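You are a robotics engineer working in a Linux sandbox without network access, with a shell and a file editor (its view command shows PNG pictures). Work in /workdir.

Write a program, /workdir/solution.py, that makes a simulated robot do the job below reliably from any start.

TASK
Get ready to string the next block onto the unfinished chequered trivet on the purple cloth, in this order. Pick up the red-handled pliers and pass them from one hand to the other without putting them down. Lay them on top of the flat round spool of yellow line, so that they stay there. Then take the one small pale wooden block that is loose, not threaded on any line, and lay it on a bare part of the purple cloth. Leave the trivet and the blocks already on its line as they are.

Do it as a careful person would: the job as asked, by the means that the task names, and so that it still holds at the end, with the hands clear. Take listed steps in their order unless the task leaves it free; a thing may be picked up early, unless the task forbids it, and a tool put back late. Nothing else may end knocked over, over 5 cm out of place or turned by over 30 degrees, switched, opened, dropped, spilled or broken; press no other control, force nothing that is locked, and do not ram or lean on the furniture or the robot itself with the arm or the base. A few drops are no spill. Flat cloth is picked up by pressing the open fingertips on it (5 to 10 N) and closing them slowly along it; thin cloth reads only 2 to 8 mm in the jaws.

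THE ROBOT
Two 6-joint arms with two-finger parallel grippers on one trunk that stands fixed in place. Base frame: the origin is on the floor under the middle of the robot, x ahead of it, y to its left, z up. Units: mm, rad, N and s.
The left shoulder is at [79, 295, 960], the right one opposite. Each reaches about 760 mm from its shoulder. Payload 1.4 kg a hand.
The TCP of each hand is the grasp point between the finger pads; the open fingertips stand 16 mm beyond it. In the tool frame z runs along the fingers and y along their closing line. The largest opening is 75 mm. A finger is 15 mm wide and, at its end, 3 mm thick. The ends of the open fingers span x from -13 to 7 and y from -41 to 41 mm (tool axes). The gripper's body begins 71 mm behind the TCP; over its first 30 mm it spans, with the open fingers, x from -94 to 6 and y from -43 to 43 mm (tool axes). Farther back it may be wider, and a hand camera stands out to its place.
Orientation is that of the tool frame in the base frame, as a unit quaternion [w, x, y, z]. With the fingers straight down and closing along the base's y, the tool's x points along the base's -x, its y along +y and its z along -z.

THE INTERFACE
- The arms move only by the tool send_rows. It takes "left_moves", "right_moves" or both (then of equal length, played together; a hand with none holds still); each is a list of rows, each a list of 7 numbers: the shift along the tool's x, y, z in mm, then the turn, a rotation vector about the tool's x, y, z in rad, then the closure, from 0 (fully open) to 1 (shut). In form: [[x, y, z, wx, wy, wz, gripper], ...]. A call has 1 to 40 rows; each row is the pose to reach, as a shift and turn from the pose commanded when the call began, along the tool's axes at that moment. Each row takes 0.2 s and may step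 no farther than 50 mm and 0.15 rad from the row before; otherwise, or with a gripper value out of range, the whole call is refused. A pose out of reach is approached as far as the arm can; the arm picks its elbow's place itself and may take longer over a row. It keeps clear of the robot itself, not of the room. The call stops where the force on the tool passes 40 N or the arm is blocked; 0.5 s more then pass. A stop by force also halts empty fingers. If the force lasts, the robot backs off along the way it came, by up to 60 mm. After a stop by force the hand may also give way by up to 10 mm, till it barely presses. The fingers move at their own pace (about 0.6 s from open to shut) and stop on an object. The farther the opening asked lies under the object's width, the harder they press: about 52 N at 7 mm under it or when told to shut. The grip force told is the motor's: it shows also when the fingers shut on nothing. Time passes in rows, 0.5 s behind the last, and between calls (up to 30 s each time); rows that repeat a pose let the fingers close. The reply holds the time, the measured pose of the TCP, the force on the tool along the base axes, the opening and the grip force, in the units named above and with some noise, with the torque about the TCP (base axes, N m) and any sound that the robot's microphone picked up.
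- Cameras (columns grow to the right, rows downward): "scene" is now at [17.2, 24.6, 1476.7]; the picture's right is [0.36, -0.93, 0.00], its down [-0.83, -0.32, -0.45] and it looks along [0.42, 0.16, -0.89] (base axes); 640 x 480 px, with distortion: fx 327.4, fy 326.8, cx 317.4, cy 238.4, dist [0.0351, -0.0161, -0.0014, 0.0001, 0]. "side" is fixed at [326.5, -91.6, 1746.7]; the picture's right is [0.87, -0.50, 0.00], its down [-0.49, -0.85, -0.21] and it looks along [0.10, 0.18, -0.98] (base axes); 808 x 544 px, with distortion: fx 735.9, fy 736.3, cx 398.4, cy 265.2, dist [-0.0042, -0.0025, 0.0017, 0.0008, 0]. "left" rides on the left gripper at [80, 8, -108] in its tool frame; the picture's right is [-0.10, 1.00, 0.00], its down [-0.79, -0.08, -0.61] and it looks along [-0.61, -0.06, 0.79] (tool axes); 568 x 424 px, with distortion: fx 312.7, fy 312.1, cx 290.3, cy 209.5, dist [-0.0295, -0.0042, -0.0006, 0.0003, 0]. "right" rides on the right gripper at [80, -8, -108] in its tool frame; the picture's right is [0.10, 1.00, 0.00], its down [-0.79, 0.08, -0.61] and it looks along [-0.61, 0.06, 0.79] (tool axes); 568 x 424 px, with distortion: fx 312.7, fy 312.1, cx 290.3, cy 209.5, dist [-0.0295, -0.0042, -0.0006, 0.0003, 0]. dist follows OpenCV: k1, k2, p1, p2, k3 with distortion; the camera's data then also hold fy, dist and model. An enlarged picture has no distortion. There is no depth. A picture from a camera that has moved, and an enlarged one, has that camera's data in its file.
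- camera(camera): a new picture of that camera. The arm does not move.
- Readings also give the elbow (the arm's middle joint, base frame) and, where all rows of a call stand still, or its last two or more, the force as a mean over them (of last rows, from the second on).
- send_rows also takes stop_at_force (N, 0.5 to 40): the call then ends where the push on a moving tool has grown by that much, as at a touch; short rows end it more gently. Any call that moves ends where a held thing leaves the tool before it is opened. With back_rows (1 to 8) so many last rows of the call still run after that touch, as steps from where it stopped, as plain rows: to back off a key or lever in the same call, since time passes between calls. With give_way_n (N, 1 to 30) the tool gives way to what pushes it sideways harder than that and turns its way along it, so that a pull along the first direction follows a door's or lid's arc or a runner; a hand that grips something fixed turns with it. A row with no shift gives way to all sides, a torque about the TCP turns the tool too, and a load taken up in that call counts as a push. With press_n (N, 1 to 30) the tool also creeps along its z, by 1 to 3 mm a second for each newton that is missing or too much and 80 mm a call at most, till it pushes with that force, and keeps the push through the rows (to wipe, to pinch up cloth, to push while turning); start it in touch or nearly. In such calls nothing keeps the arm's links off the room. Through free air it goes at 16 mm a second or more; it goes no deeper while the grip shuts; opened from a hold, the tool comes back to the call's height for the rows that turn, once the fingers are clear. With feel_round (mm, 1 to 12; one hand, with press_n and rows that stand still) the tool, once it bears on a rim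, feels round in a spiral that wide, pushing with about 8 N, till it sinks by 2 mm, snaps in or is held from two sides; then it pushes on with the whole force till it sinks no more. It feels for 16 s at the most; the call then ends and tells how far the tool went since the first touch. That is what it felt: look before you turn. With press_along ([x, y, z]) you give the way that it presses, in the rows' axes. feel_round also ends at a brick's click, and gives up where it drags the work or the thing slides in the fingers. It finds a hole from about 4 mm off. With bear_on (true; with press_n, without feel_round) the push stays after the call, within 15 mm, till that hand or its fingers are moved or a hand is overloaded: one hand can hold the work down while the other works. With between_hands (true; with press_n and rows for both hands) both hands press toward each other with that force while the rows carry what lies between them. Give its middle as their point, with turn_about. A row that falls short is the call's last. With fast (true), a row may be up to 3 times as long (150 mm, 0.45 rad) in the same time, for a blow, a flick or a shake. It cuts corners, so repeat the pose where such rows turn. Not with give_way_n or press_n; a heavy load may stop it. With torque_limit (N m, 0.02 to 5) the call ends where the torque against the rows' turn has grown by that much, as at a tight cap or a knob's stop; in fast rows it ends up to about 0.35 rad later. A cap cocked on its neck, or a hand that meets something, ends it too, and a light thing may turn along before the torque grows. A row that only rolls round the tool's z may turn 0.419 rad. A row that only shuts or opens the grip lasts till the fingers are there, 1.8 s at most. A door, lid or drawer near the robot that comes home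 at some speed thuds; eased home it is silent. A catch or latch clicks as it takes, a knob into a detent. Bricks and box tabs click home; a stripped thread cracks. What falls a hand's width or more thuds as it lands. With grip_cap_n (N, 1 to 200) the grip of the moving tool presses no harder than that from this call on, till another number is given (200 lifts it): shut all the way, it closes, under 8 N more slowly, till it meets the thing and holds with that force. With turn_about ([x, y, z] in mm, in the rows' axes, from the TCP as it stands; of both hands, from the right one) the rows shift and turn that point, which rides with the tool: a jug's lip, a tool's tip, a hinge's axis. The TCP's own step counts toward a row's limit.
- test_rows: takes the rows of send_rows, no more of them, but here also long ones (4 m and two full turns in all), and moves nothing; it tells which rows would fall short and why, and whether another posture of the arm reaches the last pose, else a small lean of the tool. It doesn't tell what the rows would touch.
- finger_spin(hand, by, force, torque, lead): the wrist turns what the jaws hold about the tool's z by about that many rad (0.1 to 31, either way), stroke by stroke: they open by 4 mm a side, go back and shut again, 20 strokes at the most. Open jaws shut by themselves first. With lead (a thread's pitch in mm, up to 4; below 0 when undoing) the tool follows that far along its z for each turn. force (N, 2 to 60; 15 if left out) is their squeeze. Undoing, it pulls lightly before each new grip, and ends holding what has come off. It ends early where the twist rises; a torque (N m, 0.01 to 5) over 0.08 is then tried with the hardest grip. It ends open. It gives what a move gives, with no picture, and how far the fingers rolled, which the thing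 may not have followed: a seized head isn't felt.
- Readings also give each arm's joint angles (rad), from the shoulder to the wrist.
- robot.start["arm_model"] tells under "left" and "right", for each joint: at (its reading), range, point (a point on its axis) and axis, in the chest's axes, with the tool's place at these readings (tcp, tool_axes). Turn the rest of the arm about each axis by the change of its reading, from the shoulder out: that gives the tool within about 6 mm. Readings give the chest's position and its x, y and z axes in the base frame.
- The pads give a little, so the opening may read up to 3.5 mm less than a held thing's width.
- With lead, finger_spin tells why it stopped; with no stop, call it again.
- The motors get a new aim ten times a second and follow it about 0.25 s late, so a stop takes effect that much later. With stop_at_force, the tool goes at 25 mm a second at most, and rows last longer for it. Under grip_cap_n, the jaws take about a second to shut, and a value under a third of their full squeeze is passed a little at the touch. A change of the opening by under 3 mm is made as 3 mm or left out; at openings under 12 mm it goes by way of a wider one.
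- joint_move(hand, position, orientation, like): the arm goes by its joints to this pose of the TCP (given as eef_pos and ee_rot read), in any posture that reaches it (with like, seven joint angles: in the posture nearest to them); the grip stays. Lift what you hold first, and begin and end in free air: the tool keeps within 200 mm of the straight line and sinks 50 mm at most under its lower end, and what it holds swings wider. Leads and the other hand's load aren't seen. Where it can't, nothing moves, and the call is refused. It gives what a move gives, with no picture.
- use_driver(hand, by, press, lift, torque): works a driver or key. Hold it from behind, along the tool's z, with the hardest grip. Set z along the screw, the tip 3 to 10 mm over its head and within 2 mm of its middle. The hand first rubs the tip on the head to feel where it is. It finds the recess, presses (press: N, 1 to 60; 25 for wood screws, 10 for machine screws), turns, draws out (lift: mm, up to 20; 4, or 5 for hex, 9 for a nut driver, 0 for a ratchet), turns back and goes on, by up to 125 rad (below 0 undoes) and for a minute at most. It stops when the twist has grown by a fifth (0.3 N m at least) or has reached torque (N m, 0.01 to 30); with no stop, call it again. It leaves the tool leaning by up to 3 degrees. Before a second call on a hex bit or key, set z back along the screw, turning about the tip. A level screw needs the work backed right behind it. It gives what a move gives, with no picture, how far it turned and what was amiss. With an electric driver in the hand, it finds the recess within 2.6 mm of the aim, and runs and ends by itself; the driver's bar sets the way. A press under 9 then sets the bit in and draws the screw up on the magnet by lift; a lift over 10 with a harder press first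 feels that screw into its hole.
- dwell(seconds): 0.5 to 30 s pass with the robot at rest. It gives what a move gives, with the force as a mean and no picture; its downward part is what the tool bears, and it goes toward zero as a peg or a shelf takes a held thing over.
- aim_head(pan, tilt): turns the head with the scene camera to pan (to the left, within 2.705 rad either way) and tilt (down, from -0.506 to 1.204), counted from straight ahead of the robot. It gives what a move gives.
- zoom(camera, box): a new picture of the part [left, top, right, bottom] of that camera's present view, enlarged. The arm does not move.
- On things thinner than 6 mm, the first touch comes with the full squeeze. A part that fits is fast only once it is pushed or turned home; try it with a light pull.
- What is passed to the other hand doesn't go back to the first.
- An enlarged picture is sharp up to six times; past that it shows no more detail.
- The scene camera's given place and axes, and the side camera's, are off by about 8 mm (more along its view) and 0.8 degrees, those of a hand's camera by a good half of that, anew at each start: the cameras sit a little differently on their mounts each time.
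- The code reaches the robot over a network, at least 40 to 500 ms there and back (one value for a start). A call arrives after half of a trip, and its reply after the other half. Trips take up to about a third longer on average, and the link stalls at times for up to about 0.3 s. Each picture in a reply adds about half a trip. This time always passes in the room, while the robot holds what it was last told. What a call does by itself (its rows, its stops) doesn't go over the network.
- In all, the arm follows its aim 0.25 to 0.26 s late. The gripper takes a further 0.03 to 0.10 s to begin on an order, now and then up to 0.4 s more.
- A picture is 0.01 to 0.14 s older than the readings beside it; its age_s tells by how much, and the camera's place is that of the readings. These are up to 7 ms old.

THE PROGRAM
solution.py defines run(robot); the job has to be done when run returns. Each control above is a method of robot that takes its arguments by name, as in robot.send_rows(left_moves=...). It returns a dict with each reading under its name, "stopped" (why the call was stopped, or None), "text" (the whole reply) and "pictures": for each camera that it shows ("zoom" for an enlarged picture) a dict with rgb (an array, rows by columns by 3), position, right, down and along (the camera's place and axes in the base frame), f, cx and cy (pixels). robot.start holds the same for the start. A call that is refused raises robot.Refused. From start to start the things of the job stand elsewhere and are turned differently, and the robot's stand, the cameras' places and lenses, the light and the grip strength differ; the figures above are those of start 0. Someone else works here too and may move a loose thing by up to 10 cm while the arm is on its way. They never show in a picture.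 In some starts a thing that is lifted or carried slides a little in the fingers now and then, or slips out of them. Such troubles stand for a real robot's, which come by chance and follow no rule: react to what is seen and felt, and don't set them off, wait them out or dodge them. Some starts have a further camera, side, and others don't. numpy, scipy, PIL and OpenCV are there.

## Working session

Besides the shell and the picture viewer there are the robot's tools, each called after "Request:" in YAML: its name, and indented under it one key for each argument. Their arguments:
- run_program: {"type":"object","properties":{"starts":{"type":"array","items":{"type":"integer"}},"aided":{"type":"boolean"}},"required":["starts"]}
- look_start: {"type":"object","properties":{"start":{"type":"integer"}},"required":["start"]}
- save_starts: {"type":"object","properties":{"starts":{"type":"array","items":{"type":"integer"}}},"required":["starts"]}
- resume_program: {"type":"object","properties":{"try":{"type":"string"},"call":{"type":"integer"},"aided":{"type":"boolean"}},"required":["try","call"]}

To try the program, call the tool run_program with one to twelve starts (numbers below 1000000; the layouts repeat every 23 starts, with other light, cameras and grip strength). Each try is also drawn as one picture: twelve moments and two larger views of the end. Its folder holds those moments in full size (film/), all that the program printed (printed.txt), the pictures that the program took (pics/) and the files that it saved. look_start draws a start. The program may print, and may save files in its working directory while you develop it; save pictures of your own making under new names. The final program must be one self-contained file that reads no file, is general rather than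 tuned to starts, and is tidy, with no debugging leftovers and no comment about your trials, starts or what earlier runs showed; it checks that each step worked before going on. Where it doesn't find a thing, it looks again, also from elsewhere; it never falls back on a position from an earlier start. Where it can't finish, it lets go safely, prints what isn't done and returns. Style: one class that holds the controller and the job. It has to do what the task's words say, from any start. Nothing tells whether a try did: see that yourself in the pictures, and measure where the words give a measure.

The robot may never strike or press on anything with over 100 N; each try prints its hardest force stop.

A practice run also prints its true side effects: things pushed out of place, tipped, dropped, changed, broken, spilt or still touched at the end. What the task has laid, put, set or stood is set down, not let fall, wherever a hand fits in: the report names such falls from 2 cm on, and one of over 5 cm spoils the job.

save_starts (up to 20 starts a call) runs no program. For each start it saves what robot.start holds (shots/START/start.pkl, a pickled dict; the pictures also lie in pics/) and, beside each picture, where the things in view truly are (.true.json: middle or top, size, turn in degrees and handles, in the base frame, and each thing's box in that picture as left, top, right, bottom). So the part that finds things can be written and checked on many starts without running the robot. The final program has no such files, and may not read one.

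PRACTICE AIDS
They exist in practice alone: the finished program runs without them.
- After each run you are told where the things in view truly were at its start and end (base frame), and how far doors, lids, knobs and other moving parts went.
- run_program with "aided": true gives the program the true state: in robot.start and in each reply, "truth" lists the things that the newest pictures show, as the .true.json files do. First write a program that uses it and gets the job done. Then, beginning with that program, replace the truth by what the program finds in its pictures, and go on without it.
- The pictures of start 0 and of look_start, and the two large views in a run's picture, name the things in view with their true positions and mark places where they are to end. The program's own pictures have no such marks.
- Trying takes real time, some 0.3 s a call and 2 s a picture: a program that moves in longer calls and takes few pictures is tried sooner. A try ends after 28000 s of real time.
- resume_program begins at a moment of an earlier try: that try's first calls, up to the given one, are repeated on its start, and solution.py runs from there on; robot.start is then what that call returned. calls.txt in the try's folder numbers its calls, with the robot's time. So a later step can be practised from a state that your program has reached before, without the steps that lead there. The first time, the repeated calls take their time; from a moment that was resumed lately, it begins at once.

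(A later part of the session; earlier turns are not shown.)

Request:
run_program:
  starts: [155,156,157,158,159,160,161,162,163,164,165]

```text
start 155: the program ran to its end; ended at 583 s after 190 calls; force stops 0; side effects: none; picture: runs/027_start155/film.png
truly, at the start (base frame, mm): pliers middle [358.0, 454.0, 768.0], turned 103.0 degrees; line spool middle [540.0, -102.0, 771.0], turned 49.0 degrees; pale wooden block middle [703.0, 55.0, 764.0], turned 67.0 degrees; microfibre cloth middle [562.0, 216.0, 761.0], its own corners [[527.0, 336.0, 762.0], [452.0, 153.0, 762.0], [598.0, 93.0, 762.0], [672.0, 282.0, 762.0]], 100% lying open; spool line middle [490.0, -136.0, 763.0]; threading needle middle [518.0, 34.0, 761.0], turned -35.0 degrees; working line middle [495.0, 116.0, 762.0]; outer strung block middle [517.0, 160.0, 766.0], turned -3.0 degrees; block pair middle [527.0, 290.0, 767.0], turned to 0.1 degrees (shut 0.0, open 16.0); block pair middle [497.0, 191.0, 767.0], turned to -0.1 degrees (shut 0.0, open 16.0); block pair middle [520.0, 265.0, 767.0], turned to 0.0 degrees (shut 0.0, open 16.0); inner strung block middle [523.0, 186.0, 766.0], turned -17.0 degrees; block pair middle [552.0, 282.0, 766.0], turned to 0.1 degrees (shut 0.0, open 16.0); block pair middle [547.0, 176.0, 766.0], turned to -0.1 degrees (shut 0.0, open 16.0); block pair middle [512.0, 241.0, 767.0], turned to -1.5 degrees (shut 0.0, open 16.0); block pair middle [505.0, 216.0, 767.0], turned to -0.1 degrees (shut 0.0, open 16.0)
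truly, at the end (base frame, mm): pliers middle [530.0, -99.0, 790.0], turned 29.0 degrees; line spool middle [542.0, -102.0, 771.0], turned 48.0 degrees; pale wooden block middle [579.0, 125.0, 767.0], turned 88.0 degrees; microfibre cloth middle [564.0, 215.0, 761.0], its own corners [[527.0, 336.0, 762.0], [459.0, 150.0, 762.0], [602.0, 94.0, 762.0], [672.0, 282.0, 762.0]], 100% lying open; spool line middle [492.0, -136.0, 763.0]
truly, parts that move: block pair turns from 0 (shut) to 16 (open) degrees: 0.1 at the start, 0.1 to 0.1 on the way, 0.1 at the end; block pair turns from 0 (shut) to 16 (open) degrees: -0.1 at the start, -0.1 to -0 on the way, -0 at the end; block pair turns from 0 (shut) to 16 (open) degrees: 0 at the start, 0 to 0 on the way, 0 at the end; block pair turns from 0 (shut) to 16 (open) degrees: 0.1 at the start, 0 to 0.1 on the way, 0 at the end; block pair turns from 0 (shut) to 16 (open) degrees: -0.1 at the start, -0.1 to -0.1 on the way, -0.1 at the end; block pair turns from 0 (shut) to 16 (open) degrees: -1.5 at the start, -1.5 to -1.5 on the way, -1.5 at the end; block pair turns from 0 (shut) to 16 (open) degrees: -0.1 at the start, -0.1 to -0.1 on the way, -0.1 at the end; block pair turns from 0 (shut) to 16 (open) degrees: -0.1 at the start, -0.1 to -0 on the way, -0 at the end
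Not done: lay the loose block on the cloth

start 156: the program ran to its end; ended at 338 s after 120 calls; force stops 0; side effects: none; picture: runs/027_start156/film.png
truly, at the start (base frame, mm): pliers middle [227.0, 465.0, 768.0], turned 39.0 degrees; line spool middle [536.0, -27.0, 771.0], turned -126.0 degrees; pale wooden block middle [715.0, 108.0, 764.0], turned 119.0 degrees; microfibre cloth middle [527.0, 251.0, 761.0], its own corners [[492.0, 371.0, 762.0], [416.0, 188.0, 762.0], [562.0, 129.0, 762.0], [637.0, 317.0, 762.0]], 100% lying open; working line middle [459.0, 152.0, 762.0]; block pair middle [462.0, 226.0, 767.0], turned to -0.1 degrees (shut 0.0, open 16.0); outer strung block middle [481.0, 196.0, 766.0], turned -3.0 degrees; block pair middle [470.0, 251.0, 767.0], turned to -0.1 degrees (shut 0.0, open 16.0); inner strung block middle [487.0, 221.0, 766.0], turned -17.0 degrees; block pair middle [477.0, 276.0, 767.0], turned to -1.5 degrees (shut 0.0, open 16.0); block pair middle [494.0, 244.0, 766.0], turned to -0.1 degrees (shut 0.0, open 16.0); threading needle middle [483.0, 69.0, 761.0], turned -35.0 degrees; block pair middle [511.0, 212.0, 766.0], turned to -0.1 degrees (shut 0.0, open 16.0); block pair middle [502.0, 268.0, 766.0], turned to -0.8 degrees (shut 0.0, open 16.0); block pair middle [484.0, 301.0, 767.0], turned to 0.0 degrees (shut 0.0, open 16.0); block pair middle [519.0, 236.0, 766.0], turned to -0.1 degrees (shut 0.0, open 16.0)
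truly, at the end (base frame, mm): pliers middle [527.0, -20.0, 790.0], turned 9.0 degrees; line spool middle [537.0, -27.0, 771.0], turned -126.0 degrees; pale wooden block middle [538.0, 161.0, 767.0], turned 141.0 degrees; microfibre cloth middle [527.0, 251.0, 761.0], its own corners [[492.0, 371.0, 762.0], [419.0, 187.0, 762.0], [562.0, 128.0, 762.0], [636.0, 316.0, 762.0]], 100% lying open; block pair middle [492.0, 325.0, 767.0], turned to 0.1 degrees (shut 0.0, open 16.0)
truly, parts that move: block pair turns from 0 (shut) to 16 (open) degrees: -0.1 at the start, -0.1 to -0.1 on the way, -0.1 at the end; block pair turns from 0 (shut) to 16 (open) degrees: -0.1 at the start, -0.1 to -0 on the way, -0 at the end; block pair turns from 0 (shut) to 16 (open) degrees: -1.5 at the start, -1.5 to -1.5 on the way, -1.5 at the end; block pair turns from 0 (shut) to 16 (open) degrees: -0.1 at the start, -0.1 to -0 on the way, -0 at the end; block pair turns from 0 (shut) to 16 (open) degrees: -0.1 at the start, -0.1 to -0 on the way, -0.1 at the end; block pair turns from 0 (shut) to 16 (open) degrees: -0.8 at the start, -0.8 to -0.8 on the way, -0.8 at the end; block pair turns from 0 (shut) to 16 (open) degrees: 0 at the start, 0 to 0.1 on the way, 0.1 at the end; block pair turns from 0 (shut) to 16 (open) degrees: -0.1 at the start, -0.1 to -0 on the way, -0 at the end

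start 157: the program ran to its end; ended at 269 s after 102 calls; force stops 0; side effects: none; picture: runs/027_start157/film.png
truly, at the start (base frame, mm): pliers middle [285.0, 385.0, 768.0], turned -177.0 degrees; line spool middle [509.0, -78.0, 771.0], turned 167.0 degrees; pale wooden block middle [602.0, 44.0, 764.0], turned -143.0 degrees; microfibre cloth middle [491.0, 216.0, 761.0], its own corners [[456.0, 336.0, 762.0], [381.0, 153.0, 762.0], [527.0, 93.0, 762.0], [601.0, 282.0, 762.0]], 100% lying open; block pair middle [427.0, 191.0, 767.0], turned to -0.1 degrees (shut 0.0, open 16.0); block pair middle [434.0, 216.0, 767.0], turned to -0.1 degrees (shut 0.0, open 16.0); block pair middle [442.0, 241.0, 767.0], turned to -1.5 degrees (shut 0.0, open 16.0); inner strung block middle [452.0, 186.0, 766.0], turned -17.0 degrees; outer strung block middle [446.0, 160.0, 766.0], turned -3.0 degrees; block pair middle [459.0, 208.0, 766.0], turned to -0.1 degrees (shut 0.0, open 16.0); block pair middle [449.0, 265.0, 767.0], turned to 0.0 degrees (shut 0.0, open 16.0); block pair middle [466.0, 233.0, 766.0], turned to -0.8 degrees (shut 0.0, open 16.0); working line middle [424.0, 116.0, 762.0]; block pair middle [476.0, 176.0, 766.0], turned to -0.1 degrees (shut 0.0, open 16.0); block pair middle [457.0, 290.0, 767.0], turned to 0.1 degrees (shut 0.0, open 16.0); block pair middle [474.0, 258.0, 766.0], turned to 0.0 degrees (shut 0.0, open 16.0)
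truly, at the end (base frame, mm): pliers middle [508.0, -68.0, 790.0], turned -40.0 degrees; line spool middle [509.0, -78.0, 771.0], turned 167.0 degrees; pale wooden block middle [501.0, 127.0, 767.0], turned 179.0 degrees; microfibre cloth middle [491.0, 216.0, 761.0], its own corners [[456.0, 336.0, 762.0], [381.0, 153.0, 762.0], [527.0, 93.0, 762.0], [601.0, 282.0, 762.0]], 100% lying open; spool line middle [563.0, -105.0, 764.0]; block pair middle [457.0, 290.0, 767.0], turned to 0.1 degrees (shut 0.0, open 16.0); rubber stamp middle [682.0, -307.0, 797.0], turned -135.0 degrees; block pair middle [449.0, 265.0, 767.0], turned to 0.1 degrees (shut 0.0, open 16.0); block pair middle [442.0, 241.0, 767.0], turned to -1.5 degrees (shut 0.0, open 16.0)
truly, parts that move: block pair turns from 0 (shut) to 16 (open) degrees: -0.1 at the start, -0.1 to -0 on the way, -0 at the end; block pair turns from 0 (shut) to 16 (open) degrees: -0.1 at the start, -0.1 to -0 on the way, -0 at the end; block pair turns from 0 (shut) to 16 (open) degrees: -1.5 at the start, -1.5 to -1.5 on the way, -1.5 at the end; block pair turns from 0 (shut) to 16 (open) degrees: -0.1 at the start, -0.1 to -0 on the way, -0 at the end; block pair turns from 0 (shut) to 16 (open) degrees: 0 at the start, 0 to 0.1 on the way, 0.1 at the end; block pair turns from 0 (shut) to 16 (open) degrees: -0.8 at the start, -0.8 to -0.8 on the way, -0.8 at the end; block pair turns from 0 (shut) to 16 (open) degrees: -0.1 at the start, -0.1 to -0 on the way, -0 at the end; block pair turns from 0 (shut) to 16 (open) degrees: 0.1 at the start, 0.1 to 0.1 on the way, 0.1 at the end

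start 158: the program ran to its end; ended at 336 s after 114 calls; force stops 0; side effects: none; picture: runs/027_start158/film.png
truly, at the start (base frame, mm): pliers middle [333.0, 372.0, 768.0], turned 155.0 degrees; line spool middle [552.0, -94.0, 771.0], turned 142.0 degrees; pale wooden block middle [714.0, 141.0, 764.0], turned -103.0 degrees; microfibre cloth middle [562.0, 216.0, 761.0], its own corners [[527.0, 336.0, 762.0], [452.0, 153.0, 762.0], [598.0, 93.0, 762.0], [672.0, 282.0, 762.0]], 100% lying open; block pair middle [497.0, 191.0, 767.0], turned to -0.1 degrees (shut 0.0, open 16.0); working line middle [495.0, 116.0, 762.0]; block pair middle [505.0, 216.0, 767.0], turned to -0.1 degrees (shut 0.0, open 16.0); outer strung block middle [517.0, 160.0, 766.0], turned -3.0 degrees; inner strung block middle [523.0, 186.0, 766.0], turned -17.0 degrees; block pair middle [512.0, 241.0, 767.0], turned to -1.5 degrees (shut 0.0, open 16.0); block pair middle [530.0, 208.0, 766.0], turned to -0.1 degrees (shut 0.0, open 16.0); spool line middle [590.0, -142.0, 764.0]; block pair middle [520.0, 265.0, 767.0], turned to 0.0 degrees (shut 0.0, open 16.0); block pair middle [547.0, 176.0, 766.0], turned to -0.1 degrees (shut 0.0, open 16.0); block pair middle [537.0, 233.0, 766.0], turned to -0.8 degrees (shut 0.0, open 16.0); block pair middle [554.0, 201.0, 766.0], turned to -0.1 degrees (shut 0.0, open 16.0)
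truly, at the end (base frame, mm): pliers middle [548.0, -82.0, 790.0], turned 0.0 degrees; line spool middle [558.0, -92.0, 771.0], turned 143.0 degrees; pale wooden block middle [576.0, 123.0, 767.0], turned -86.0 degrees; microfibre cloth middle [562.0, 216.0, 761.0], its own corners [[527.0, 336.0, 762.0], [454.0, 152.0, 762.0], [599.0, 94.0, 762.0], [672.0, 282.0, 762.0]], 100% lying open; spool line middle [596.0, -140.0, 764.0]
truly, parts that move: block pair turns from 0 (shut) to 16 (open) degrees: -0.1 at the start, -0.1 to -0 on the way, -0 at the end; block pair turns from 0 (shut) to 16 (open) degrees: -0.1 at the start, -0.1 to -0 on the way, -0 at the end; block pair turns from 0 (shut) to 16 (open) degrees: -1.5 at the start, -1.5 to -1.5 on the way, -1.5 at the end; block pair turns from 0 (shut) to 16 (open) degrees: -0.1 at the start, -0.1 to -0 on the way, -0 at the end; block pair turns from 0 (shut) to 16 (open) degrees: 0 at the start, 0 to 0.1 on the way, 0.1 at the end; block pair turns from 0 (shut) to 16 (open) degrees: -0.1 at the start, -0.1 to -0 on the way, -0 at the end; block pair turns from 0 (shut) to 16 (open) degrees: -0.8 at the start, -0.8 to -0.8 on the way, -0.8 at the end; block pair turns from 0 (shut) to 16 (open) degrees: -0.1 at the start, -0.1 to -0 on the way, -0 at the end

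start 159: the program ran to its end; ended at 267 s after 99 calls; force stops 0; side effects: none; picture: runs/027_start159/film.png
truly, at the start (base frame, mm): pliers middle [324.0, 428.0, 768.0], turned 139.0 degrees; line spool middle [487.0, 13.0, 771.0], turned 139.0 degrees; pale wooden block middle [674.0, 79.0, 764.0], turned -177.0 degrees; microfibre cloth middle [491.0, 286.0, 761.0], its own corners [[456.0, 407.0, 762.0], [381.0, 224.0, 762.0], [527.0, 164.0, 762.0], [601.0, 352.0, 762.0]], 100% lying open; block pair middle [427.0, 262.0, 767.0], turned to -0.1 degrees (shut 0.0, open 16.0); working line middle [424.0, 187.0, 762.0]; outer strung block middle [446.0, 231.0, 766.0], turned -3.0 degrees; block pair middle [434.0, 287.0, 767.0], turned to -0.1 degrees (shut 0.0, open 16.0); inner strung block middle [452.0, 257.0, 766.0], turned -17.0 degrees; block pair middle [459.0, 279.0, 766.0], turned to -0.1 degrees (shut 0.0, open 16.0); block pair middle [442.0, 311.0, 767.0], turned to -1.5 degrees (shut 0.0, open 16.0); block pair middle [476.0, 247.0, 766.0], turned to -0.1 degrees (shut 0.0, open 16.0); block pair middle [466.0, 304.0, 766.0], turned to -0.8 degrees (shut 0.0, open 16.0); block pair middle [484.0, 272.0, 766.0], turned to -0.1 degrees (shut 0.0, open 16.0); block pair middle [449.0, 336.0, 767.0], turned to 0.0 degrees (shut 0.0, open 16.0); block pair middle [501.0, 239.0, 766.0], turned to -0.1 degrees (shut 0.0, open 16.0)
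truly, at the end (base frame, mm): pliers middle [478.0, 23.0, 790.0], turned 21.0 degrees; line spool middle [489.0, 15.0, 771.0], turned 138.0 degrees; pale wooden block middle [517.0, 195.0, 767.0], turned 171.0 degrees; microfibre cloth middle [491.0, 286.0, 761.0], its own corners [[456.0, 407.0, 762.0], [381.0, 224.0, 762.0], [527.0, 164.0, 762.0], [601.0, 352.0, 762.0]], 100% lying open; block pair middle [457.0, 361.0, 767.0], turned to 0.1 degrees (shut 0.0, open 16.0); block pair middle [449.0, 336.0, 767.0], turned to 0.1 degrees (shut 0.0, open 16.0); block pair middle [442.0, 311.0, 767.0], turned to -1.5 degrees (shut 0.0, open 16.0); block pair middle [434.0, 287.0, 767.0], turned to -0.0 degrees (shut 0.0, open 16.0); block pair middle [481.0, 353.0, 766.0], turned to 0.1 degrees (shut 0.0, open 16.0); spool line middle [523.0, -36.0, 764.0]; block pair middle [474.0, 329.0, 766.0], turned to 0.0 degrees (shut 0.0, open 16.0); block pair middle [427.0, 262.0, 767.0], turned to -0.1 degrees (shut 0.0, open 16.0); rubber stamp middle [682.0, -237.0, 797.0], turned -135.0 degrees; block pair middle [466.0, 304.0, 766.0], turned to -0.8 degrees (shut 0.0, open 16.0); block pair middle [459.0, 279.0, 766.0], turned to -0.0 degrees (shut 0.0, open 16.0)
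truly, parts that move: block pair turns from 0 (shut) to 16 (open) degrees: -0.1 at the start, -0.1 to -0.1 on the way, -0.1 at the end; block pair turns from 0 (shut) to 16 (open) degrees: -0.1 at the start, -0.1 to -0 on the way, -0 at the end; block pair turns from 0 (shut) to 16 (open) degrees: -0.1 at the start, -0.1 to -0 on the way, -0 at the end; block pair turns from 0 (shut) to 16 (open) degrees: -1.5 at the start, -1.5 to -1.5 on the way, -1.5 at the end; block pair turns from 0 (shut) to 16 (open) degrees: -0.1 at the start, -0.1 to -0.1 on the way, -0.1 at the end; block pair turns from 0 (shut) to 16 (open) degrees: -0.8 at the start, -0.8 to -0.8 on the way, -0.8 at the end; block pair turns from 0 (shut) to 16 (open) degrees: -0.1 at the start, -0.1 to -0.1 on the way, -0.1 at the end; block pair turns from 0 (shut) to 16 (open) degrees: 0 at the start, 0 to 0.1 on the way, 0.1 at the end

start 160: the program ran to its end; ended at 278 s after 99 calls; force stops 0; side effects: none; picture: runs/027_start160/film.png
truly, at the start (base frame, mm): pliers middle [206.0, 435.0, 768.0], turned -22.0 degrees; line spool middle [583.0, -22.0, 771.0], turned -38.0 degrees; pale wooden block middle [535.0, 62.0, 764.0], turned 169.0 degrees; microfibre cloth middle [527.0, 251.0, 761.0], its own corners [[492.0, 372.0, 762.0], [416.0, 188.0, 762.0], [562.0, 129.0, 762.0], [636.0, 317.0, 762.0]], 100% lying open; threading needle middle [483.0, 69.0, 761.0], turned -35.0 degrees; spool line middle [545.0, 25.0, 764.0]; working line middle [459.0, 152.0, 762.0]; block pair middle [492.0, 325.0, 767.0], turned to 0.1 degrees (shut 0.0, open 16.0); outer strung block middle [481.0, 196.0, 766.0], turned -3.0 degrees; block pair middle [484.0, 301.0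, 767.0], turned to 0.0 degrees (shut 0.0, open 16.0); block pair middle [517.0, 318.0, 766.0], turned to 0.1 degrees (shut 0.0, open 16.0); block pair middle [462.0, 227.0, 767.0], turned to -0.1 degrees (shut 0.0, open 16.0); block pair middle [477.0, 276.0, 767.0], turned to -1.5 degrees (shut 0.0, open 16.0); inner strung block middle [487.0, 221.0, 766.0], turned -17.0 degrees; block pair middle [509.0, 293.0, 766.0], turned to 0.0 degrees (shut 0.0, open 16.0); block pair middle [511.0, 212.0, 766.0], turned to -0.1 degrees (shut 0.0, open 16.0)
truly, at the end (base frame, mm): pliers middle [574.0, -16.0, 790.0], turned 19.0 degrees; line spool middle [586.0, -21.0, 771.0], turned -37.0 degrees; pale wooden block middle [533.0, 163.0, 767.0], turned 170.0 degrees; microfibre cloth middle [527.0, 251.0, 761.0], its own corners [[492.0, 372.0, 762.0], [416.0, 188.0, 762.0], [562.0, 129.0, 762.0], [636.0, 317.0, 762.0]], 100% lying open; block pair middle [492.0, 325.0, 767.0], turned to 0.1 degrees (shut 0.0, open 16.0)
truly, parts that move: block pair turns from 0 (shut) to 16 (open) degrees: 0.1 at the start, 0.1 to 0.1 on the way, 0.1 at the end; block pair turns from 0 (shut) to 16 (open) degrees: 0 at the start, 0 to 0 on the way, 0 at the end; block pair turns from 0 (shut) to 16 (open) degrees: 0.1 at the start, 0.1 to 0.1 on the way, 0.1 at the end; block pair turns from 0 (shut) to 16 (open) degrees: -0.1 at the start, -0.1 to -0 on the way, -0 at the end; block pair turns from 0 (shut) to 16 (open) degrees: -1.5 at the start, -1.5 to -1.5 on the way, -1.5 at the end; block pair turns from 0 (shut) to 16 (open) degrees: 0 at the start, 0 to 0 on the way, 0 at the end; block pair turns from 0 (shut) to 16 (open) degrees: -0.1 at the start, -0.1 to -0 on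 the way, -0 at the end; block pair turns from 0 (shut) to 16 (open) degrees: -0.1 at the start, -0.1 to -0 on the way, -0 at the end

start 161: the program ran to its end; ended at 334 s after 118 calls; force stops 0; side effects: none; picture: runs/027_start161/film.png
truly, at the start (base frame, mm): pliers middle [269.0, 356.0, 768.0], turned -23.0 degrees; line spool middle [496.0, -91.0, 771.0], turned -9.0 degrees; pale wooden block middle [641.0, 28.0, 764.0], turned -134.0 degrees; microfibre cloth middle [491.0, 216.0, 761.0], its own corners [[456.0, 336.0, 762.0], [381.0, 153.0, 762.0], [527.0, 93.0, 762.0], [601.0, 282.0, 762.0]], 100% lying open; block pair middle [427.0, 191.0, 767.0], turned to -0.1 degrees (shut 0.0, open 16.0); block pair middle [434.0, 216.0, 767.0], turned to -0.1 degrees (shut 0.0, open 16.0); outer strung block middle [446.0, 160.0, 766.0], turned -3.0 degrees; working line middle [424.0, 116.0, 762.0]; inner strung block middle [452.0, 186.0, 766.0], turned -17.0 degrees; block pair middle [442.0, 241.0, 767.0], turned to -1.5 degrees (shut 0.0, open 16.0); block pair middle [459.0, 208.0, 766.0], turned to -0.1 degrees (shut 0.0, open 16.0); block pair middle [476.0, 176.0, 766.0], turned to -0.1 degrees (shut 0.0, open 16.0); block pair middle [466.0, 233.0, 766.0], turned to -0.8 degrees (shut 0.0, open 16.0); block pair middle [449.0, 265.0, 767.0], turned to 0.0 degrees (shut 0.0, open 16.0); block pair middle [484.0, 201.0, 766.0], turned to -0.1 degrees (shut 0.0, open 16.0); block pair middle [501.0, 169.0, 766.0], turned to -0.1 degrees (shut 0.0, open 16.0)
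truly, at the end (base frame, mm): pliers middle [487.0, -82.0, 790.0], turned 11.0 degrees; line spool middle [497.0, -91.0, 771.0], turned -9.0 degrees; pale wooden block middle [502.0, 127.0, 767.0], turned -132.0 degrees; microfibre cloth middle [492.0, 214.0, 761.0], its own corners [[456.0, 335.0, 762.0], [387.0, 149.0, 762.0], [530.0, 93.0, 762.0], [601.0, 280.0, 762.0]], 100% lying open; spool line middle [441.0, -67.0, 764.0]; rubber stamp middle [682.0, -307.0, 797.0], turned -135.0 degrees; block pair middle [456.0, 289.0, 767.0], turned to 0.0 degrees (shut 0.0, open 16.0); block pair middle [449.0, 264.0, 767.0], turned to 0.1 degrees (shut 0.0, open 16.0)
truly, parts that move: block pair turns from 0 (shut) to 16 (open) degrees: -0.1 at the start, -0.1 to -0.1 on the way, -0.1 at the end; block pair turns from 0 (shut) to 16 (open) degrees: -0.1 at the start, -0.1 to -0.1 on the way, -0.1 at the end; block pair turns from 0 (shut) to 16 (open) degrees: -1.5 at the start, -1.5 to -1.5 on the way, -1.5 at the end; block pair turns from 0 (shut) to 16 (open) degrees: -0.1 at the start, -0.1 to -0.1 on the way, -0.1 at the end; block pair turns from 0 (shut) to 16 (open) degrees: -0.1 at the start, -0.1 to -0.1 on the way, -0.1 at the end; block pair turns from 0 (shut) to 16 (open) degrees: -0.8 at the start, -0.8 to -0.8 on the way, -0.8 at the end; block pair turns from 0 (shut) to 16 (open) degrees: 0 at the start, 0 to 0 on the way, 0 at the end; block pair turns from 0 (shut) to 16 (open) degrees: -0.1 at the start, -0.1 to -0.1 on the way, -0.1 at the end

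start 162: the program ran to its end; ended at 293 s after 102 calls; force stops 0; side effects: none; picture: runs/027_start162/film.png
truly, at the start (base frame, mm): pliers middle [231.0, 412.0, 768.0], turned 50.0 degrees; line spool middle [483.0, -91.0, 771.0], turned -12.0 degrees; pale wooden block middle [610.0, 89.0, 764.0], turned 79.0 degrees; microfibre cloth middle [491.0, 216.0, 761.0], its own corners [[456.0, 336.0, 762.0], [381.0, 153.0, 762.0], [527.0, 93.0, 762.0], [601.0, 282.0, 762.0]], 100% lying open; spool line middle [428.0, -64.0, 764.0]; block pair middle [427.0, 191.0, 767.0], turned to -0.1 degrees (shut 0.0, open 16.0); block pair middle [434.0, 216.0, 767.0], turned to -0.1 degrees (shut 0.0, open 16.0); block pair middle [442.0, 241.0, 767.0], turned to -1.5 degrees (shut 0.0, open 16.0); inner strung block middle [452.0, 186.0, 766.0], turned -17.0 degrees; outer strung block middle [446.0, 160.0, 766.0], turned -3.0 degrees; block pair middle [459.0, 208.0, 766.0], turned to -0.1 degrees (shut 0.0, open 16.0); block pair middle [449.0, 265.0, 767.0], turned to 0.0 degrees (shut 0.0, open 16.0); block pair middle [466.0, 233.0, 766.0], turned to -0.8 degrees (shut 0.0, open 16.0); working line middle [424.0, 116.0, 762.0]; block pair middle [457.0, 290.0, 767.0], turned to 0.1 degrees (shut 0.0, open 16.0); block pair middle [476.0, 176.0, 766.0], turned to -0.1 degrees (shut 0.0, open 16.0)
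truly, at the end (base frame, mm): pliers middle [488.0, -101.0, 790.0], turned 129.0 degrees; line spool middle [483.0, -91.0, 771.0], turned -12.0 degrees; pale wooden block middle [506.0, 124.0, 767.0], turned 87.0 degrees; microfibre cloth middle [492.0, 216.0, 761.0], its own corners [[456.0, 336.0, 762.0], [385.0, 151.0, 762.0], [531.0, 94.0, 762.0], [601.0, 282.0, 762.0]], 100% lying open; spool line middle [429.0, -64.0, 764.0]; rubber stamp middle [682.0, -307.0, 797.0], turned -135.0 degrees; block pair middle [456.0, 290.0, 767.0], turned to 0.0 degrees (shut 0.0, open 16.0); block pair middle [449.0, 265.0, 767.0], turned to 0.0 degrees (shut 0.0, open 16.0)
truly, parts that move: block pair turns from 0 (shut) to 16 (open) degrees: -0.1 at the start, -0.1 to -0.1 on the way, -0.1 at the end; block pair turns from 0 (shut) to 16 (open) degrees: -0.1 at the start, -0.1 to -0.1 on the way, -0.1 at the end; block pair turns from 0 (shut) to 16 (open) degrees: -1.5 at the start, -1.5 to -1.5 on the way, -1.5 at the end; block pair turns from 0 (shut) to 16 (open) degrees: -0.1 at the start, -0.1 to -0.1 on the way, -0.1 at the end; block pair turns from 0 (shut) to 16 (open) degrees: 0 at the start, 0 to 0 on the way, 0 at the end; block pair turns from 0 (shut) to 16 (open) degrees: -0.8 at the start, -0.8 to -0.8 on the way, -0.8 at the end; block pair turns from 0 (shut) to 16 (open) degrees: 0.1 at the start, 0 to 0.1 on the way, 0 at the end; block pair turns from 0 (shut) to 16 (open) degrees: -0.1 at the start, -0.1 to -0 on the way, -0 at the end

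start 163: the program ran to its end; ended at 315 s after 124 calls; force stops 0; side effects: none; picture: runs/027_start163/film.png
truly, at the start (base frame, mm): pliers middle [277.0, 325.0, 768.0], turned 122.0 degrees; line spool middle [589.0, -66.0, 771.0], turned -101.0 degrees; pale wooden block middle [643.0, 120.0, 764.0], turned -136.0 degrees; microfibre cloth middle [562.0, 216.0, 761.0], its own corners [[527.0, 336.0, 762.0], [452.0, 153.0, 762.0], [598.0, 93.0, 762.0], [672.0, 282.0, 762.0]], 100% lying open; block pair middle [497.0, 191.0, 767.0], turned to -0.0 degrees (shut 0.0, open 16.0); block pair middle [505.0, 216.0, 767.0], turned to -0.1 degrees (shut 0.0, open 16.0); block pair middle [512.0, 241.0, 767.0], turned to -1.5 degrees (shut 0.0, open 16.0); outer strung block middle [517.0, 160.0, 766.0], turned -3.0 degrees; working line middle [495.0, 116.0, 762.0]; inner strung block middle [523.0, 186.0, 766.0], turned -17.0 degrees; block pair middle [520.0, 265.0, 767.0], turned to 0.0 degrees (shut 0.0, open 16.0); block pair middle [530.0, 208.0, 766.0], turned to -0.1 degrees (shut 0.0, open 16.0); block pair middle [537.0, 233.0, 766.0], turned to -0.8 degrees (shut 0.0, open 16.0); block pair middle [527.0, 290.0, 767.0], turned to 0.1 degrees (shut 0.0, open 16.0); block pair middle [547.0, 176.0, 766.0], turned to -0.1 degrees (shut 0.0, open 16.0); block pair middle [545.0, 258.0, 766.0], turned to 0.0 degrees (shut 0.0, open 16.0)
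truly, at the end (base frame, mm): pliers middle [578.0, -62.0, 790.0], turned 29.0 degrees; line spool middle [590.0, -66.0, 771.0], turned -102.0 degrees; pale wooden block middle [580.0, 122.0, 767.0], turned -130.0 degrees; microfibre cloth middle [563.0, 215.0, 761.0], its own corners [[527.0, 336.0, 762.0], [455.0, 151.0, 762.0], [599.0, 94.0, 762.0], [672.0, 282.0, 762.0]], 100% lying open
truly, parts that move: block pair turns from 0 (shut) to 16 (open) degrees: -0 at the start, -0 to -0 on the way, -0 at the end; block pair turns from 0 (shut) to 16 (open) degrees: -0.1 at the start, -0.1 to -0 on the way, -0 at the end; block pair turns from 0 (shut) to 16 (open) degrees: -1.5 at the start, -1.5 to -1.5 on the way, -1.5 at the end; block pair turns from 0 (shut) to 16 (open) degrees: 0 at the start, 0 to 0.1 on the way, 0.1 at the end; block pair turns from 0 (shut) to 16 (open) degrees: -0.1 at the start, -0.1 to -0 on the way, -0 at the end; block pair turns from 0 (shut) to 16 (open) degrees: -0.8 at the start, -0.8 to -0.8 on the way, -0.8 at the end; block pair turns from 0 (shut) to 16 (open) degrees: 0.1 at the start, 0.1 to 0.1 on the way, 0.1 at the end; block pair turns from 0 (shut) to 16 (open) degrees: -0.1 at the start, -0.1 to -0 on the way, -0 at the end

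start 164: the program ran to its end; ended at 394 s after 133 calls; force stops 0; side effects: none; picture: runs/027_start164/film.png
truly, at the start (base frame, mm): pliers middle [271.0, 418.0, 768.0], turned 121.0 degrees; line spool middle [583.0, -72.0, 771.0], turned 70.0 degrees; pale wooden block middle [700.0, 93.0, 764.0], turned -146.0 degrees; microfibre cloth middle [562.0, 216.0, 761.0], its own corners [[527.0, 336.0, 762.0], [452.0, 153.0, 762.0], [598.0, 93.0, 762.0], [672.0, 282.0, 762.0]], 100% lying open; spool line middle [549.0, -123.0, 764.0]; threading needle middle [518.0, 34.0, 761.0], turned -35.0 degrees; block pair middle [497.0, 191.0, 767.0], turned to -0.1 degrees (shut 0.0, open 16.0); working line middle [495.0, 116.0, 762.0]; block pair middle [505.0, 216.0, 767.0], turned to -0.1 degrees (shut 0.0, open 16.0); outer strung block middle [517.0, 160.0, 766.0], turned -3.0 degrees; block pair middle [512.0, 241.0, 767.0], turned to -1.5 degrees (shut 0.0, open 16.0); inner strung block middle [523.0, 186.0, 766.0], turned -17.0 degrees; block pair middle [530.0, 208.0, 766.0], turned to -0.1 degrees (shut 0.0, open 16.0); block pair middle [520.0, 265.0, 767.0], turned to 0.0 degrees (shut 0.0, open 16.0); block pair middle [537.0, 233.0, 766.0], turned to -0.8 degrees (shut 0.0, open 16.0); block pair middle [547.0, 176.0, 766.0], turned to -0.1 degrees (shut 0.0, open 16.0)
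truly, at the end (base frame, mm): pliers middle [580.0, -64.0, 790.0], turned 20.0 degrees; line spool middle [584.0, -72.0, 771.0], turned 70.0 degrees; pale wooden block middle [581.0, 128.0, 766.0], turned -172.0 degrees; microfibre cloth middle [562.0, 216.0, 761.0], its own corners [[527.0, 336.0, 762.0], [452.0, 153.0, 762.0], [598.0, 93.0, 762.0], [672.0, 282.0, 762.0]], 100% lying open; spool line middle [550.0, -123.0, 764.0]
truly, parts that move: block pair turns from 0 (shut) to 16 (open) degrees: -0.1 at the start, -0.1 to -0 on the way, -0 at the end; block pair turns from 0 (shut) to 16 (open) degrees: -0.1 at the start, -0.1 to -0.1 on the way, -0.1 at the end; block pair turns from 0 (shut) to 16 (open) degrees: -1.5 at the start, -1.5 to -1.5 on the way, -1.5 at the end; block pair turns from 0 (shut) to 16 (open) degrees: -0.1 at the start, -0.1 to -0.1 on the way, -0.1 at the end; block pair turns from 0 (shut) to 16 (open) degrees: 0 at the start, 0 to 0.1 on the way, 0.1 at the end; block pair turns from 0 (shut) to 16 (open) degrees: -0.8 at the start, -0.8 to -0.8 on the way, -0.8 at the end; block pair turns from 0 (shut) to 16 (open) degrees: -0.1 at the start, -0.1 to -0 on the way, -0 at the end; block pair turns from 0 (shut) to 16 (open) degrees: -0.1 at the start, -0.1 to -0 on the way, -0 at the end

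start 165: the program ran to its end; ended at 386 s after 127 calls; force stops 0; side effects: none; picture: runs/027_start165/film.png
truly, at the start (base frame, mm): pliers middle [292.0, 303.0, 768.0], turned -150.0 degrees; line spool middle [507.0, -61.0, 771.0], turned -3.0 degrees; pale wooden block middle [683.0, 146.0, 764.0], turned 11.0 degrees; microfibre cloth middle [491.0, 216.0, 761.0], its own corners [[456.0, 336.0, 762.0], [381.0, 153.0, 762.0], [527.0, 93.0, 762.0], [601.0, 282.0, 762.0]], 100% lying open; block pair middle [427.0, 191.0, 767.0], turned to -0.1 degrees (shut 0.0, open 16.0); block pair middle [434.0, 216.0, 767.0], turned to -0.1 degrees (shut 0.0, open 16.0); block pair middle [442.0, 241.0, 767.0], turned to -1.5 degrees (shut 0.0, open 16.0); block pair middle [449.0, 265.0, 767.0], turned to 0.0 degrees (shut 0.0, open 16.0); inner strung block middle [452.0, 186.0, 766.0], turned -17.0 degrees; block pair middle [459.0, 208.0, 766.0], turned to -0.1 degrees (shut 0.0, open 16.0); outer strung block middle [446.0, 160.0, 766.0], turned -3.0 degrees; block pair middle [466.0, 233.0, 766.0], turned to -0.8 degrees (shut 0.0, open 16.0); block pair middle [457.0, 290.0, 767.0], turned to 0.1 degrees (shut 0.0, open 16.0); spool line middle [449.0, -44.0, 764.0]; block pair middle [474.0, 258.0, 766.0], turned to 0.0 degrees (shut 0.0, open 16.0); working line middle [424.0, 116.0, 762.0]
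truly, at the end (base frame, mm): pliers middle [514.0, -57.0, 790.0], turned -70.0 degrees; line spool middle [507.0, -61.0, 771.0], turned -3.0 degrees; pale wooden block middle [507.0, 124.0, 767.0], turned -3.0 degrees; microfibre cloth middle [492.0, 216.0, 761.0], its own corners [[456.0, 336.0, 762.0], [382.0, 152.0, 762.0], [528.0, 93.0, 762.0], [601.0, 282.0, 762.0]], 100% lying open; spool line middle [449.0, -43.0, 764.0]; rubber stamp middle [682.0, -307.0, 797.0], turned -135.0 degrees
truly, parts that move: block pair turns from 0 (shut) to 16 (open) degrees: -0.1 at the start, -0.1 to -0 on the way, -0 at the end; block pair turns from 0 (shut) to 16 (open) degrees: -0.1 at the start, -0.1 to -0.1 on the way, -0.1 at the end; block pair turns from 0 (shut) to 16 (open) degrees: -1.5 at the start, -1.5 to -1.5 on the way, -1.5 at the end; block pair turns from 0 (shut) to 16 (open) degrees: 0 at the start, 0 to 0 on the way, 0 at the end; block pair turns from 0 (shut) to 16 (open) degrees: -0.1 at the start, -0.1 to -0 on the way, -0 at the end; block pair turns from 0 (shut) to 16 (open) degrees: -0.8 at the start, -0.8 to -0.8 on the way, -0.8 at the end; block pair turns from 0 (shut) to 16 (open) degrees: 0.1 at the start, 0.1 to 0.1 on the way, 0.1 at the end; block pair turns from 0 (shut) to 16 (open) degrees: 0 at the start, 0 to 0 on the way, 0 at the end
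```

View /workdir/runs/027_start155/film.png

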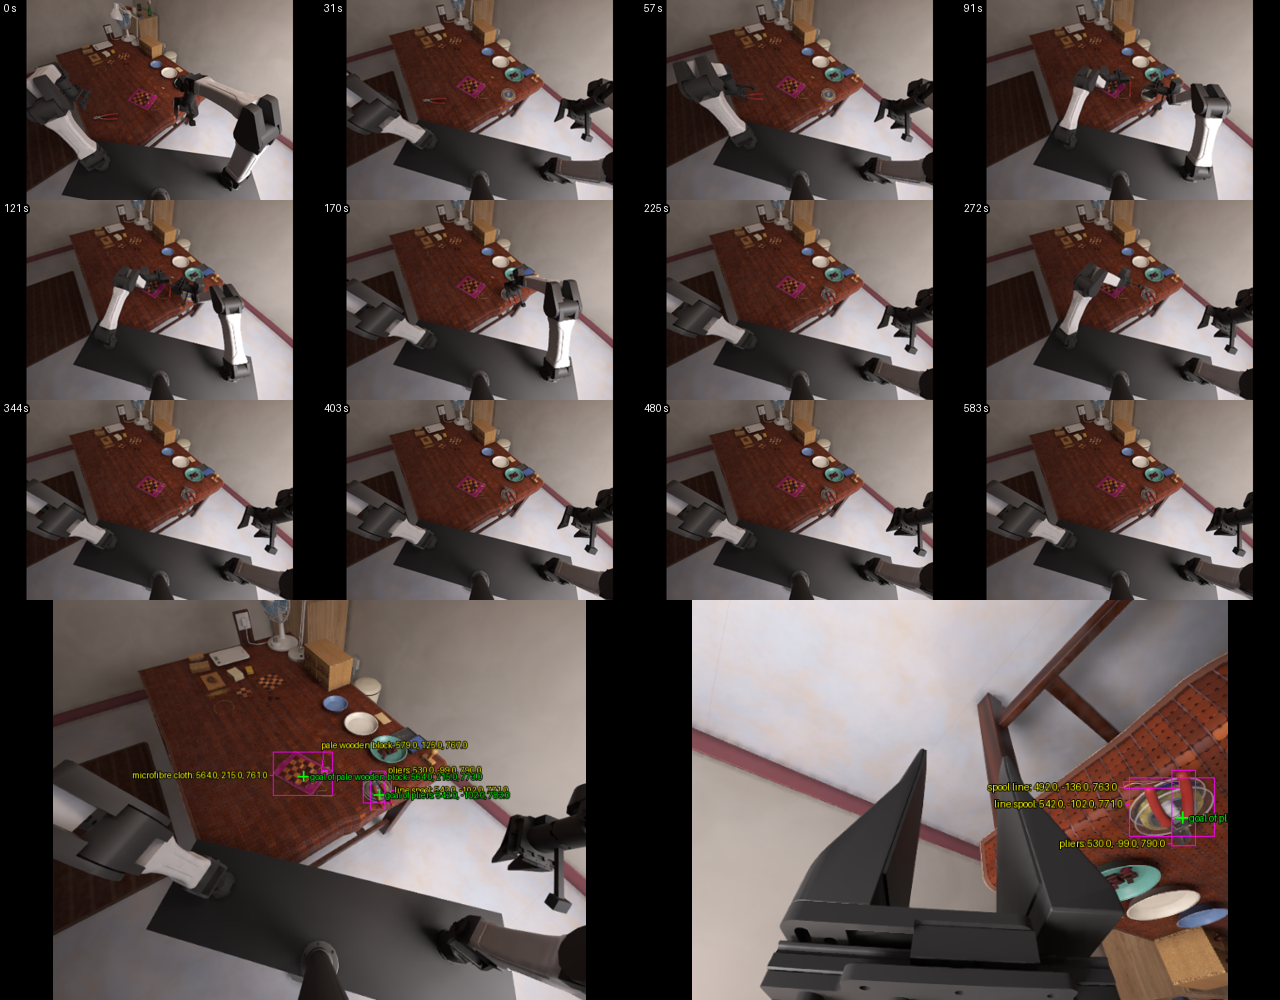

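```bash
cd /workdir; for d in runs/027_*; do echo "$d: $(ls $d/pics/*.png | sed -E 's/.*_([a-z]+)\.png/\1/' | cut -c1 | tr -d '\n')"; done; awk '{printf "%s:%s:%s ", $1,int($2),substr($4,1,4)}' runs/027_start155/calls.txt | fold -w 220; echo; sed -n '/    def look(/,/    def setback_cost/p' solution.py
```

```text
runs/027_start155: lrsslrszzzzllllllrrrrrrrrrrszzzzlszzzzlllllllllllllllszzzzllllszzzzlszzzzrrszzzzrrrrrrrr
runs/027_start156: lrsslrszzzzlllllllllrrrrrrrrrrszzzzlllllllllllllllszzzz
runs/027_start157: lrsslrszzzzlllllllrrrrrrrrrrszzzzllllllllllszzzz
runs/027_start158: lrsslrszzzzllllllrrrrrrrrrrszzzzlllllllllllllllszzzz
runs/027_start159: lrsslrszzzzllllllrrrrrrrrrrszzzzllllllllllszzzz
runs/027_start160: lrsslrszzzzlllllllrrrrrrrrrrszzzzllllllllllszzzz
runs/027_start161: lrsslrszzzzllllszzzzllllllrrrrrrrrrrszzzzllllllllllszzzz
runs/027_start162: lrsslrszzzzllllllrrrrrrrrrrszzzzllllllllllszzzz
runs/027_start163: lrsslrszzzzlllllszzzzllllllrrrrrrrrrrszzzzllllllllllszzzz
runs/027_start164: lrsslrszzzzllllszzzzllllllrrrrrrrrrrszzzzlllllllllllllllszzzz
runs/027_start165: lrsslrszzzzllllllllllrrrrrrrrrrszzzzlllllllllllllllszzzz
1:0:came 2:0:came 3:8:send 4:13:send 5:14:aim_ 6:15:came 7:15:zoom 8:15:zoom 9:16:zoom 10:16:zoom 11:30:send 12:37:send 13:37:came 14:40:send 15:41:came 16:44:send 17:45:came 18:49:send 19:49:came 20:51:send 21:54:send 2
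2:55:came 23:56:send 24:68:send 25:75:send 26:75:came 27:85:send 28:90:send 29:91:came 30:98:send 31:98:came 32:106:send 33:106:came 34:114:send 35:114:came 36:121:send 37:122:send 38:126:send 39:127:came 40:138:send 41:
144:send 42:151:send 43:156:send 44:156:came 45:159:send 46:160:came 47:163:send 48:163:came 49:167:send 50:167:came 51:170:send 52:171:send 53:173:send 54:174:send 55:177:send 56:177:came 57:179:send 58:185:send 59:186:
aim_ 60:187:came 61:187:zoom 62:187:zoom 63:188:zoom 64:188:zoom 65:197:send 66:203:send 67:209:send 68:209:came 69:219:send 70:224:send 71:226:aim_ 72:226:came 73:226:zoom 74:227:zoom 75:227:zoom 76:227:zoom 77:234:send
 78:241:send 79:246:send 80:247:came 81:249:send 82:250:came 83:253:send 84:253:came 85:256:send 86:257:came 87:258:send 88:263:send 89:267:send 90:268:send 91:272:send 92:272:came 93:279:send 94:288:send 95:288:came 96:
292:send 97:292:came 98:296:send 99:296:came 100:300:send 101:300:came 102:303:send 103:306:send 104:307:came 105:312:send 106:312:came 107:315:send 108:315:came 109:319:send 110:319:came 111:322:send 112:322:came 113:32
4:send 114:326:send 115:327:send 116:328:send 117:332:send 118:332:came 119:339:send 120:343:send 121:344:aim_ 122:345:came 123:345:zoom 124:345:zoom 125:346:zoom 126:346:zoom 127:355:send 128:362:send 129:368:send 130:3
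68:came 131:372:send 132:372:came 133:376:send 134:376:came 135:380:send 136:382:send 137:383:send 138:383:came 139:389:send 140:395:send 141:401:send 142:402:aim_ 143:403:came 144:403:zoom 145:403:zoom 146:404:zoom 147:
404:zoom 148:418:send 149:424:send 150:424:came 151:431:send 152:437:send 153:438:aim_ 154:438:came 155:439:zoom 156:439:zoom 157:439:zoom 158:440:zoom 159:451:send 160:459:send 161:459:came 162:464:send 163:465:came 164
:468:send 165:478:send 166:479:aim_ 167:479:came 168:479:zoom 169:480:zoom 170:480:zoom 171:480:zoom 172:499:send 173:499:came 174:510:send 175:517:send 176:517:came 177:519:came 178:524:send 179:524:came 180:527:send 18
1:528:came 182:532:send 183:533:came 184:545:send 185:552:send 186:552:came 187:554:came 188:565:send 189:569:send 190:582:send 
    def look(self, hand):
        """A hand picture of the table, placed in the base frame after levelling the hand by the mat's weave."""
        picture = self.hand_picture(hand)
        if self.held[hand]:
            self.check_grip(hand, picture)
            picture = hidden(picture, pieces_of(self.held[hand]))
        flat = distance_from(~(self.table | BY_PLATE)) > DRAPE
        self.offset[hand] = weave_offset(picture, self.reading(hand), self.mat_yaw, flat, self.offset[hand])
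        return dict(picture, pose=compose(self.pose(hand), picture["pose"]))

    def check_grip(self, hand, picture):
        """Measures how held pliers sit in the fingers, for they may slide or swing."""
        name, pose = self.held[hand] or (None, None)
        if name == "pliers":
            for seen, match, share in fit_held_pliers(picture, pose, [4, 4, 4, 0.05, 0.06, 0.1], pads_on(pose)):
                if match > 0.65 and share > 0.25 and (np.abs(pads_on(seen)) < [90, 7, 18]).all():
                    self.held[hand] = name, seen
                    break

    def survey(self):
        """Maps the table with the head's camera and notes where the things lie."""
        for hand in SIDE:
            self.park(hand)
        self.state = self.robot.aim_head(pan=0.25, tilt=1.0)
        pictures = [self.picture("scene")]
        for column, row in project(pictures[0], SURVEY_SPOTS).astype(int).tolist():
            pictures.append(self.picture("scene", [column - 110, row - 82, column + 110, row + 83]))
        plan = plan_view(pictures)
        plan["layers"] = colour_layers(plan["rgb"], hue_of_mat(plan["rgb"], MAT_HUE))
        mat = largest(grown(blur(plan["layers"]["mat"], 2.5) > 0.5, -2))
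        if self.eye is None:
            self.eye, self.mat_yaw = plan["pose"][0], weave_yaw(plan, mat)
            self.table = filled(largest(grown(mat, -8)), convex=True)
        plan = masked(plan, BY_PLATE & ~grown(grown(mat, 16), -14))
        self.places["cloth"] = self.places["cloth"] or self.find_cloth(plan)
        if not any(self.held.values()):
            things = filled(grown(self.table, -14) & ~grown(mat, 2)) & ~grown(self.bare | self.trivet, 6)
            self.clutter = grown(grown(things, -8), 8)
        self.seen_by.clear()
        self.note("spool", self.find(plan, "spool", self.where("spool")) or self.places["spool"])
        if not self.holder("pliers"):
            pliers = self.find(plan, "pliers", self.where("pliers"))
            if self.laid["pliers"] and pliers and self.off_centre(pliers) > WELL_LAID + 10:
                self.laid = dict.fromkeys(self.laid, False)
            self.note("pliers", pliers or self.laid["pliers"] and self.places["pliers"] or None)
        if not self.holder("block"):
            self.note("block", self.find(plan, "block", self.where("block")))

    def find_cloth(self, picture):
        """Maps the cloth and what lies on it, if all of it is in view.  Gives its barest spot, or None."""
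        purple = blur(np.nan_to_num(sample(picture, picture["layers"]["cloth"], MAP_GRID)), 1) > 0.4
        cloth = filled(largest(grown(purple, 2)), convex=True)
        if cloth.sum() * MAP_CELL ** 2 < 0.85 * CLOTH_AREA:
            return None
        self.bare, self.trivet = cloth & purple, grown(grown(cloth & ~purple, -3), 3)
        room = np.minimum(distance_from(~self.bare), distance_from(self.trivet) - 3)
        return best_spot(blur(room, 4)) + 2 * UP, np.eye(3)

    def find(self, picture, name, where):
        """The pose of a thing in a picture, or None.  Once passed, the pliers may also lie on the spool."""
        if name == "cloth":
            return self.find_cloth(picture)
        spool = self.places["spool"]
        if name == "pliers" and self.taker and spool:
            pliers = find_thing(picture, name, where & grown(footprint("spool", spool), 40), spool[0][2])
            if pliers and self.off_centre(pliers) < SPOOL_RADIUS:
                return pliers
        pose = find_thing(picture, name, where, last=self.last_known.get(name))
        if pose and name == "pliers":
            self.gape = gape_of(picture, pose)
        return pose

    def off_centre(self, pliers):
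        """How far the pliers' balance point is from the middle of the spool's top; inf if they lie lower."""
        spool = self.places["spool"][0]
        return level_distance(placed(pliers, BALANCE["pliers"][None])[0], spool) if pliers[0][2] > spool[2] else np.inf

    def where(self, name):
        """The part of the map where it is worth looking for a thing."""
        near = within(arm_base("left"), 790) | within(arm_base("right"), 790)
        where = near & (distance_from(self.table) < 60) & ~grown(self.trivet, 3)
        if name == "block":
            where &= self.table & ~self.clutter & (distance_from(self.trivet) > 14)
            for other in ("spool", "pliers"):
                if self.places[other]:
                    where &= ~footprint(other, self.places[other])
        return where

    def note(self, name, pose):
        """Puts a thing on the map, or takes it off, and works out the relief anew."""
        self.places[name] = pose
        if pose:
            self.last_known[name] = pose[0]
        if pose and name in ("spool", "pliers"):
            self.clutter = grown(grown(self.clutter & (distance_from(footprint(name, pose)) > 18), -8), 8)
        raised = MAP_GRID + CLUTTER_HEIGHT * UP - self.eye
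        rims = on_map(self.clutter, self.eye + raised * (TABLE - self.eye[2]) / raised[..., 2:])
        solids = [(self.trivet, 11), (self.clutter | rims, CLUTTER_HEIGHT)]
        if "spool" in self.last_known:
            solids.append((within(self.last_known["spool"], SPOOL_RADIUS), SPOOL_HEIGHT))
        if self.laid["pliers"]:
            solids.append((footprint("pliers", self.places["pliers"]), SPOOL_HEIGHT + 2 * PLIERS_HALF_HEIGHT))
        distances = [distance_from(mask) for mask, _ in solids]
        self.relief = TABLE + np.max([height * (distance < 4 + height / 4)
                                      for distance, (_, height) in zip(distances, solids)], 0)
        self.off_clutter = distances[1]
        self.free = np.min(distances + [0.6 * (distance_from(~self.table) - DRAPE)], 0)

    def lookouts(self, hand, name):
        """Poses from which a hand sees the table piece by piece, beginning where a thing was last known to be."""
        spots = level_grid(MAP_ORIGIN + 70, 150, (9, 6), TABLE).reshape(-1, 3)
        spots = spots[on_map(self.table, spots) & (level_distance(spots, arm_base(hand)) < 720)]
        first = self.last_known.get(name, arm_base(hand) + [180, 0, 0]) * [1, 1, 0] + TABLE * UP
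        veer, tilt, distance = grid_of([0, -0.6, 0.6], np.radians(np.arange(-40, 46, 5)), [130, 170])
        for spot in [first, *spots[np.argsort(level_distance(spots, first))][:7]]:
            away = spot - arm_base(hand)
            axes = pointing_down(np.arctan2(away[1], away[0]) + veer, tilt)
            poses = spot - distance[:, None] * axes[..., 2], axes
            q, room = self.solve(hand, poses)
            gap = self.clearance(hand, q, self.opening(hand), self.held[hand])
            awkward = veer ** 2 + (tilt + 0.2) ** 2 - distance / 200
            cost, pose = cheapest(np.where((room > 6) & (gap > 35), awkward, np.inf), poses)
            if cost < np.inf:
                yield spot, pose

    def locate(self, name):
        """Finds a thing that is not on the map: from the head and, failing that, from the hands."""
        if not self.places[name]:
            self.survey()
        spot = self.last_known.get(name, SURVEY_SPOTS[0])
        hands = sorted(SIDE, key=lambda side: level_distance(spot, arm_base(side)))
        for hand in [side for side in hands if self.held[side]] or hands:
            for spot, pose in self.lookouts(hand, name):
                if self.places[name]:
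                    return True
                if self.travel(hand, pose):
                    self.note(name, self.find(self.look(hand), name, self.where(name) & within(spot, 220)))
            if not self.places[name]:
                self.park(hand)
        return bool(self.places[name])

    def align(self, expected, seen):
        """Shifts the hands against the map, so that a thing seen from one of them is where the map has it."""
        for hand in SIDE:
            self.offset[hand][:2] += (expected[0] - seen[0])[:2]

    def sight(self, hand, name):
        """Looks at a thing or a place from a hand and notes where it is.  False if it is not to be seen.

        At a hand's first sight, a small difference from the map is put down to the cameras, not to the thing.
        A rough likeness will do for a thing that this hand has seen already, or that the head has found there twice.
        """
        picture, expected = self.look(hand), self.places[name]
        first, self.seen_by[name] = self.seen_by.get(name) != hand, hand
        if name == "table":
            return True
        if name == "cloth":
            seen = track_cloth(picture, self.bare, expected)
            if seen:
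                self.align(expected, seen)
            elif first:
                self.note(name, None)
            return bool(self.places[name])
        if not first and share_in_view(picture, name, expected) < LEAST_SHARE[name]:
            return True
        seen = track_thing(picture, name, expected, 14 if first else 6)
        if not seen:
            seen = self.find(picture, name, self.where(name) & within(expected[0], 170))
        if not seen:
            twice = name in self.missed and level_distance(self.missed[name], expected[0]) < 10
            self.missed[name] = expected[0]
            if (twice or not first) and seems_there(picture, name, expected):
                return True
        if seen and name == "pliers":
            self.gape = gape_of(picture, seen)
        if seen and first and level_distance(seen[0], expected[0]) < 34:
            self.align(expected, seen)
            seen = np.append(expected[0][:2], seen[0][2]), seen[1]
        self.note(name, seen)
        return bool(seen)

    # ------------------------------------------------------------------------------------------ choosing poses
    # Each plan gives (cost, tool pose, opening, ...) for a thing's pose; the cost is inf where it can't be done.

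    def setback_cost(self, poses):
```

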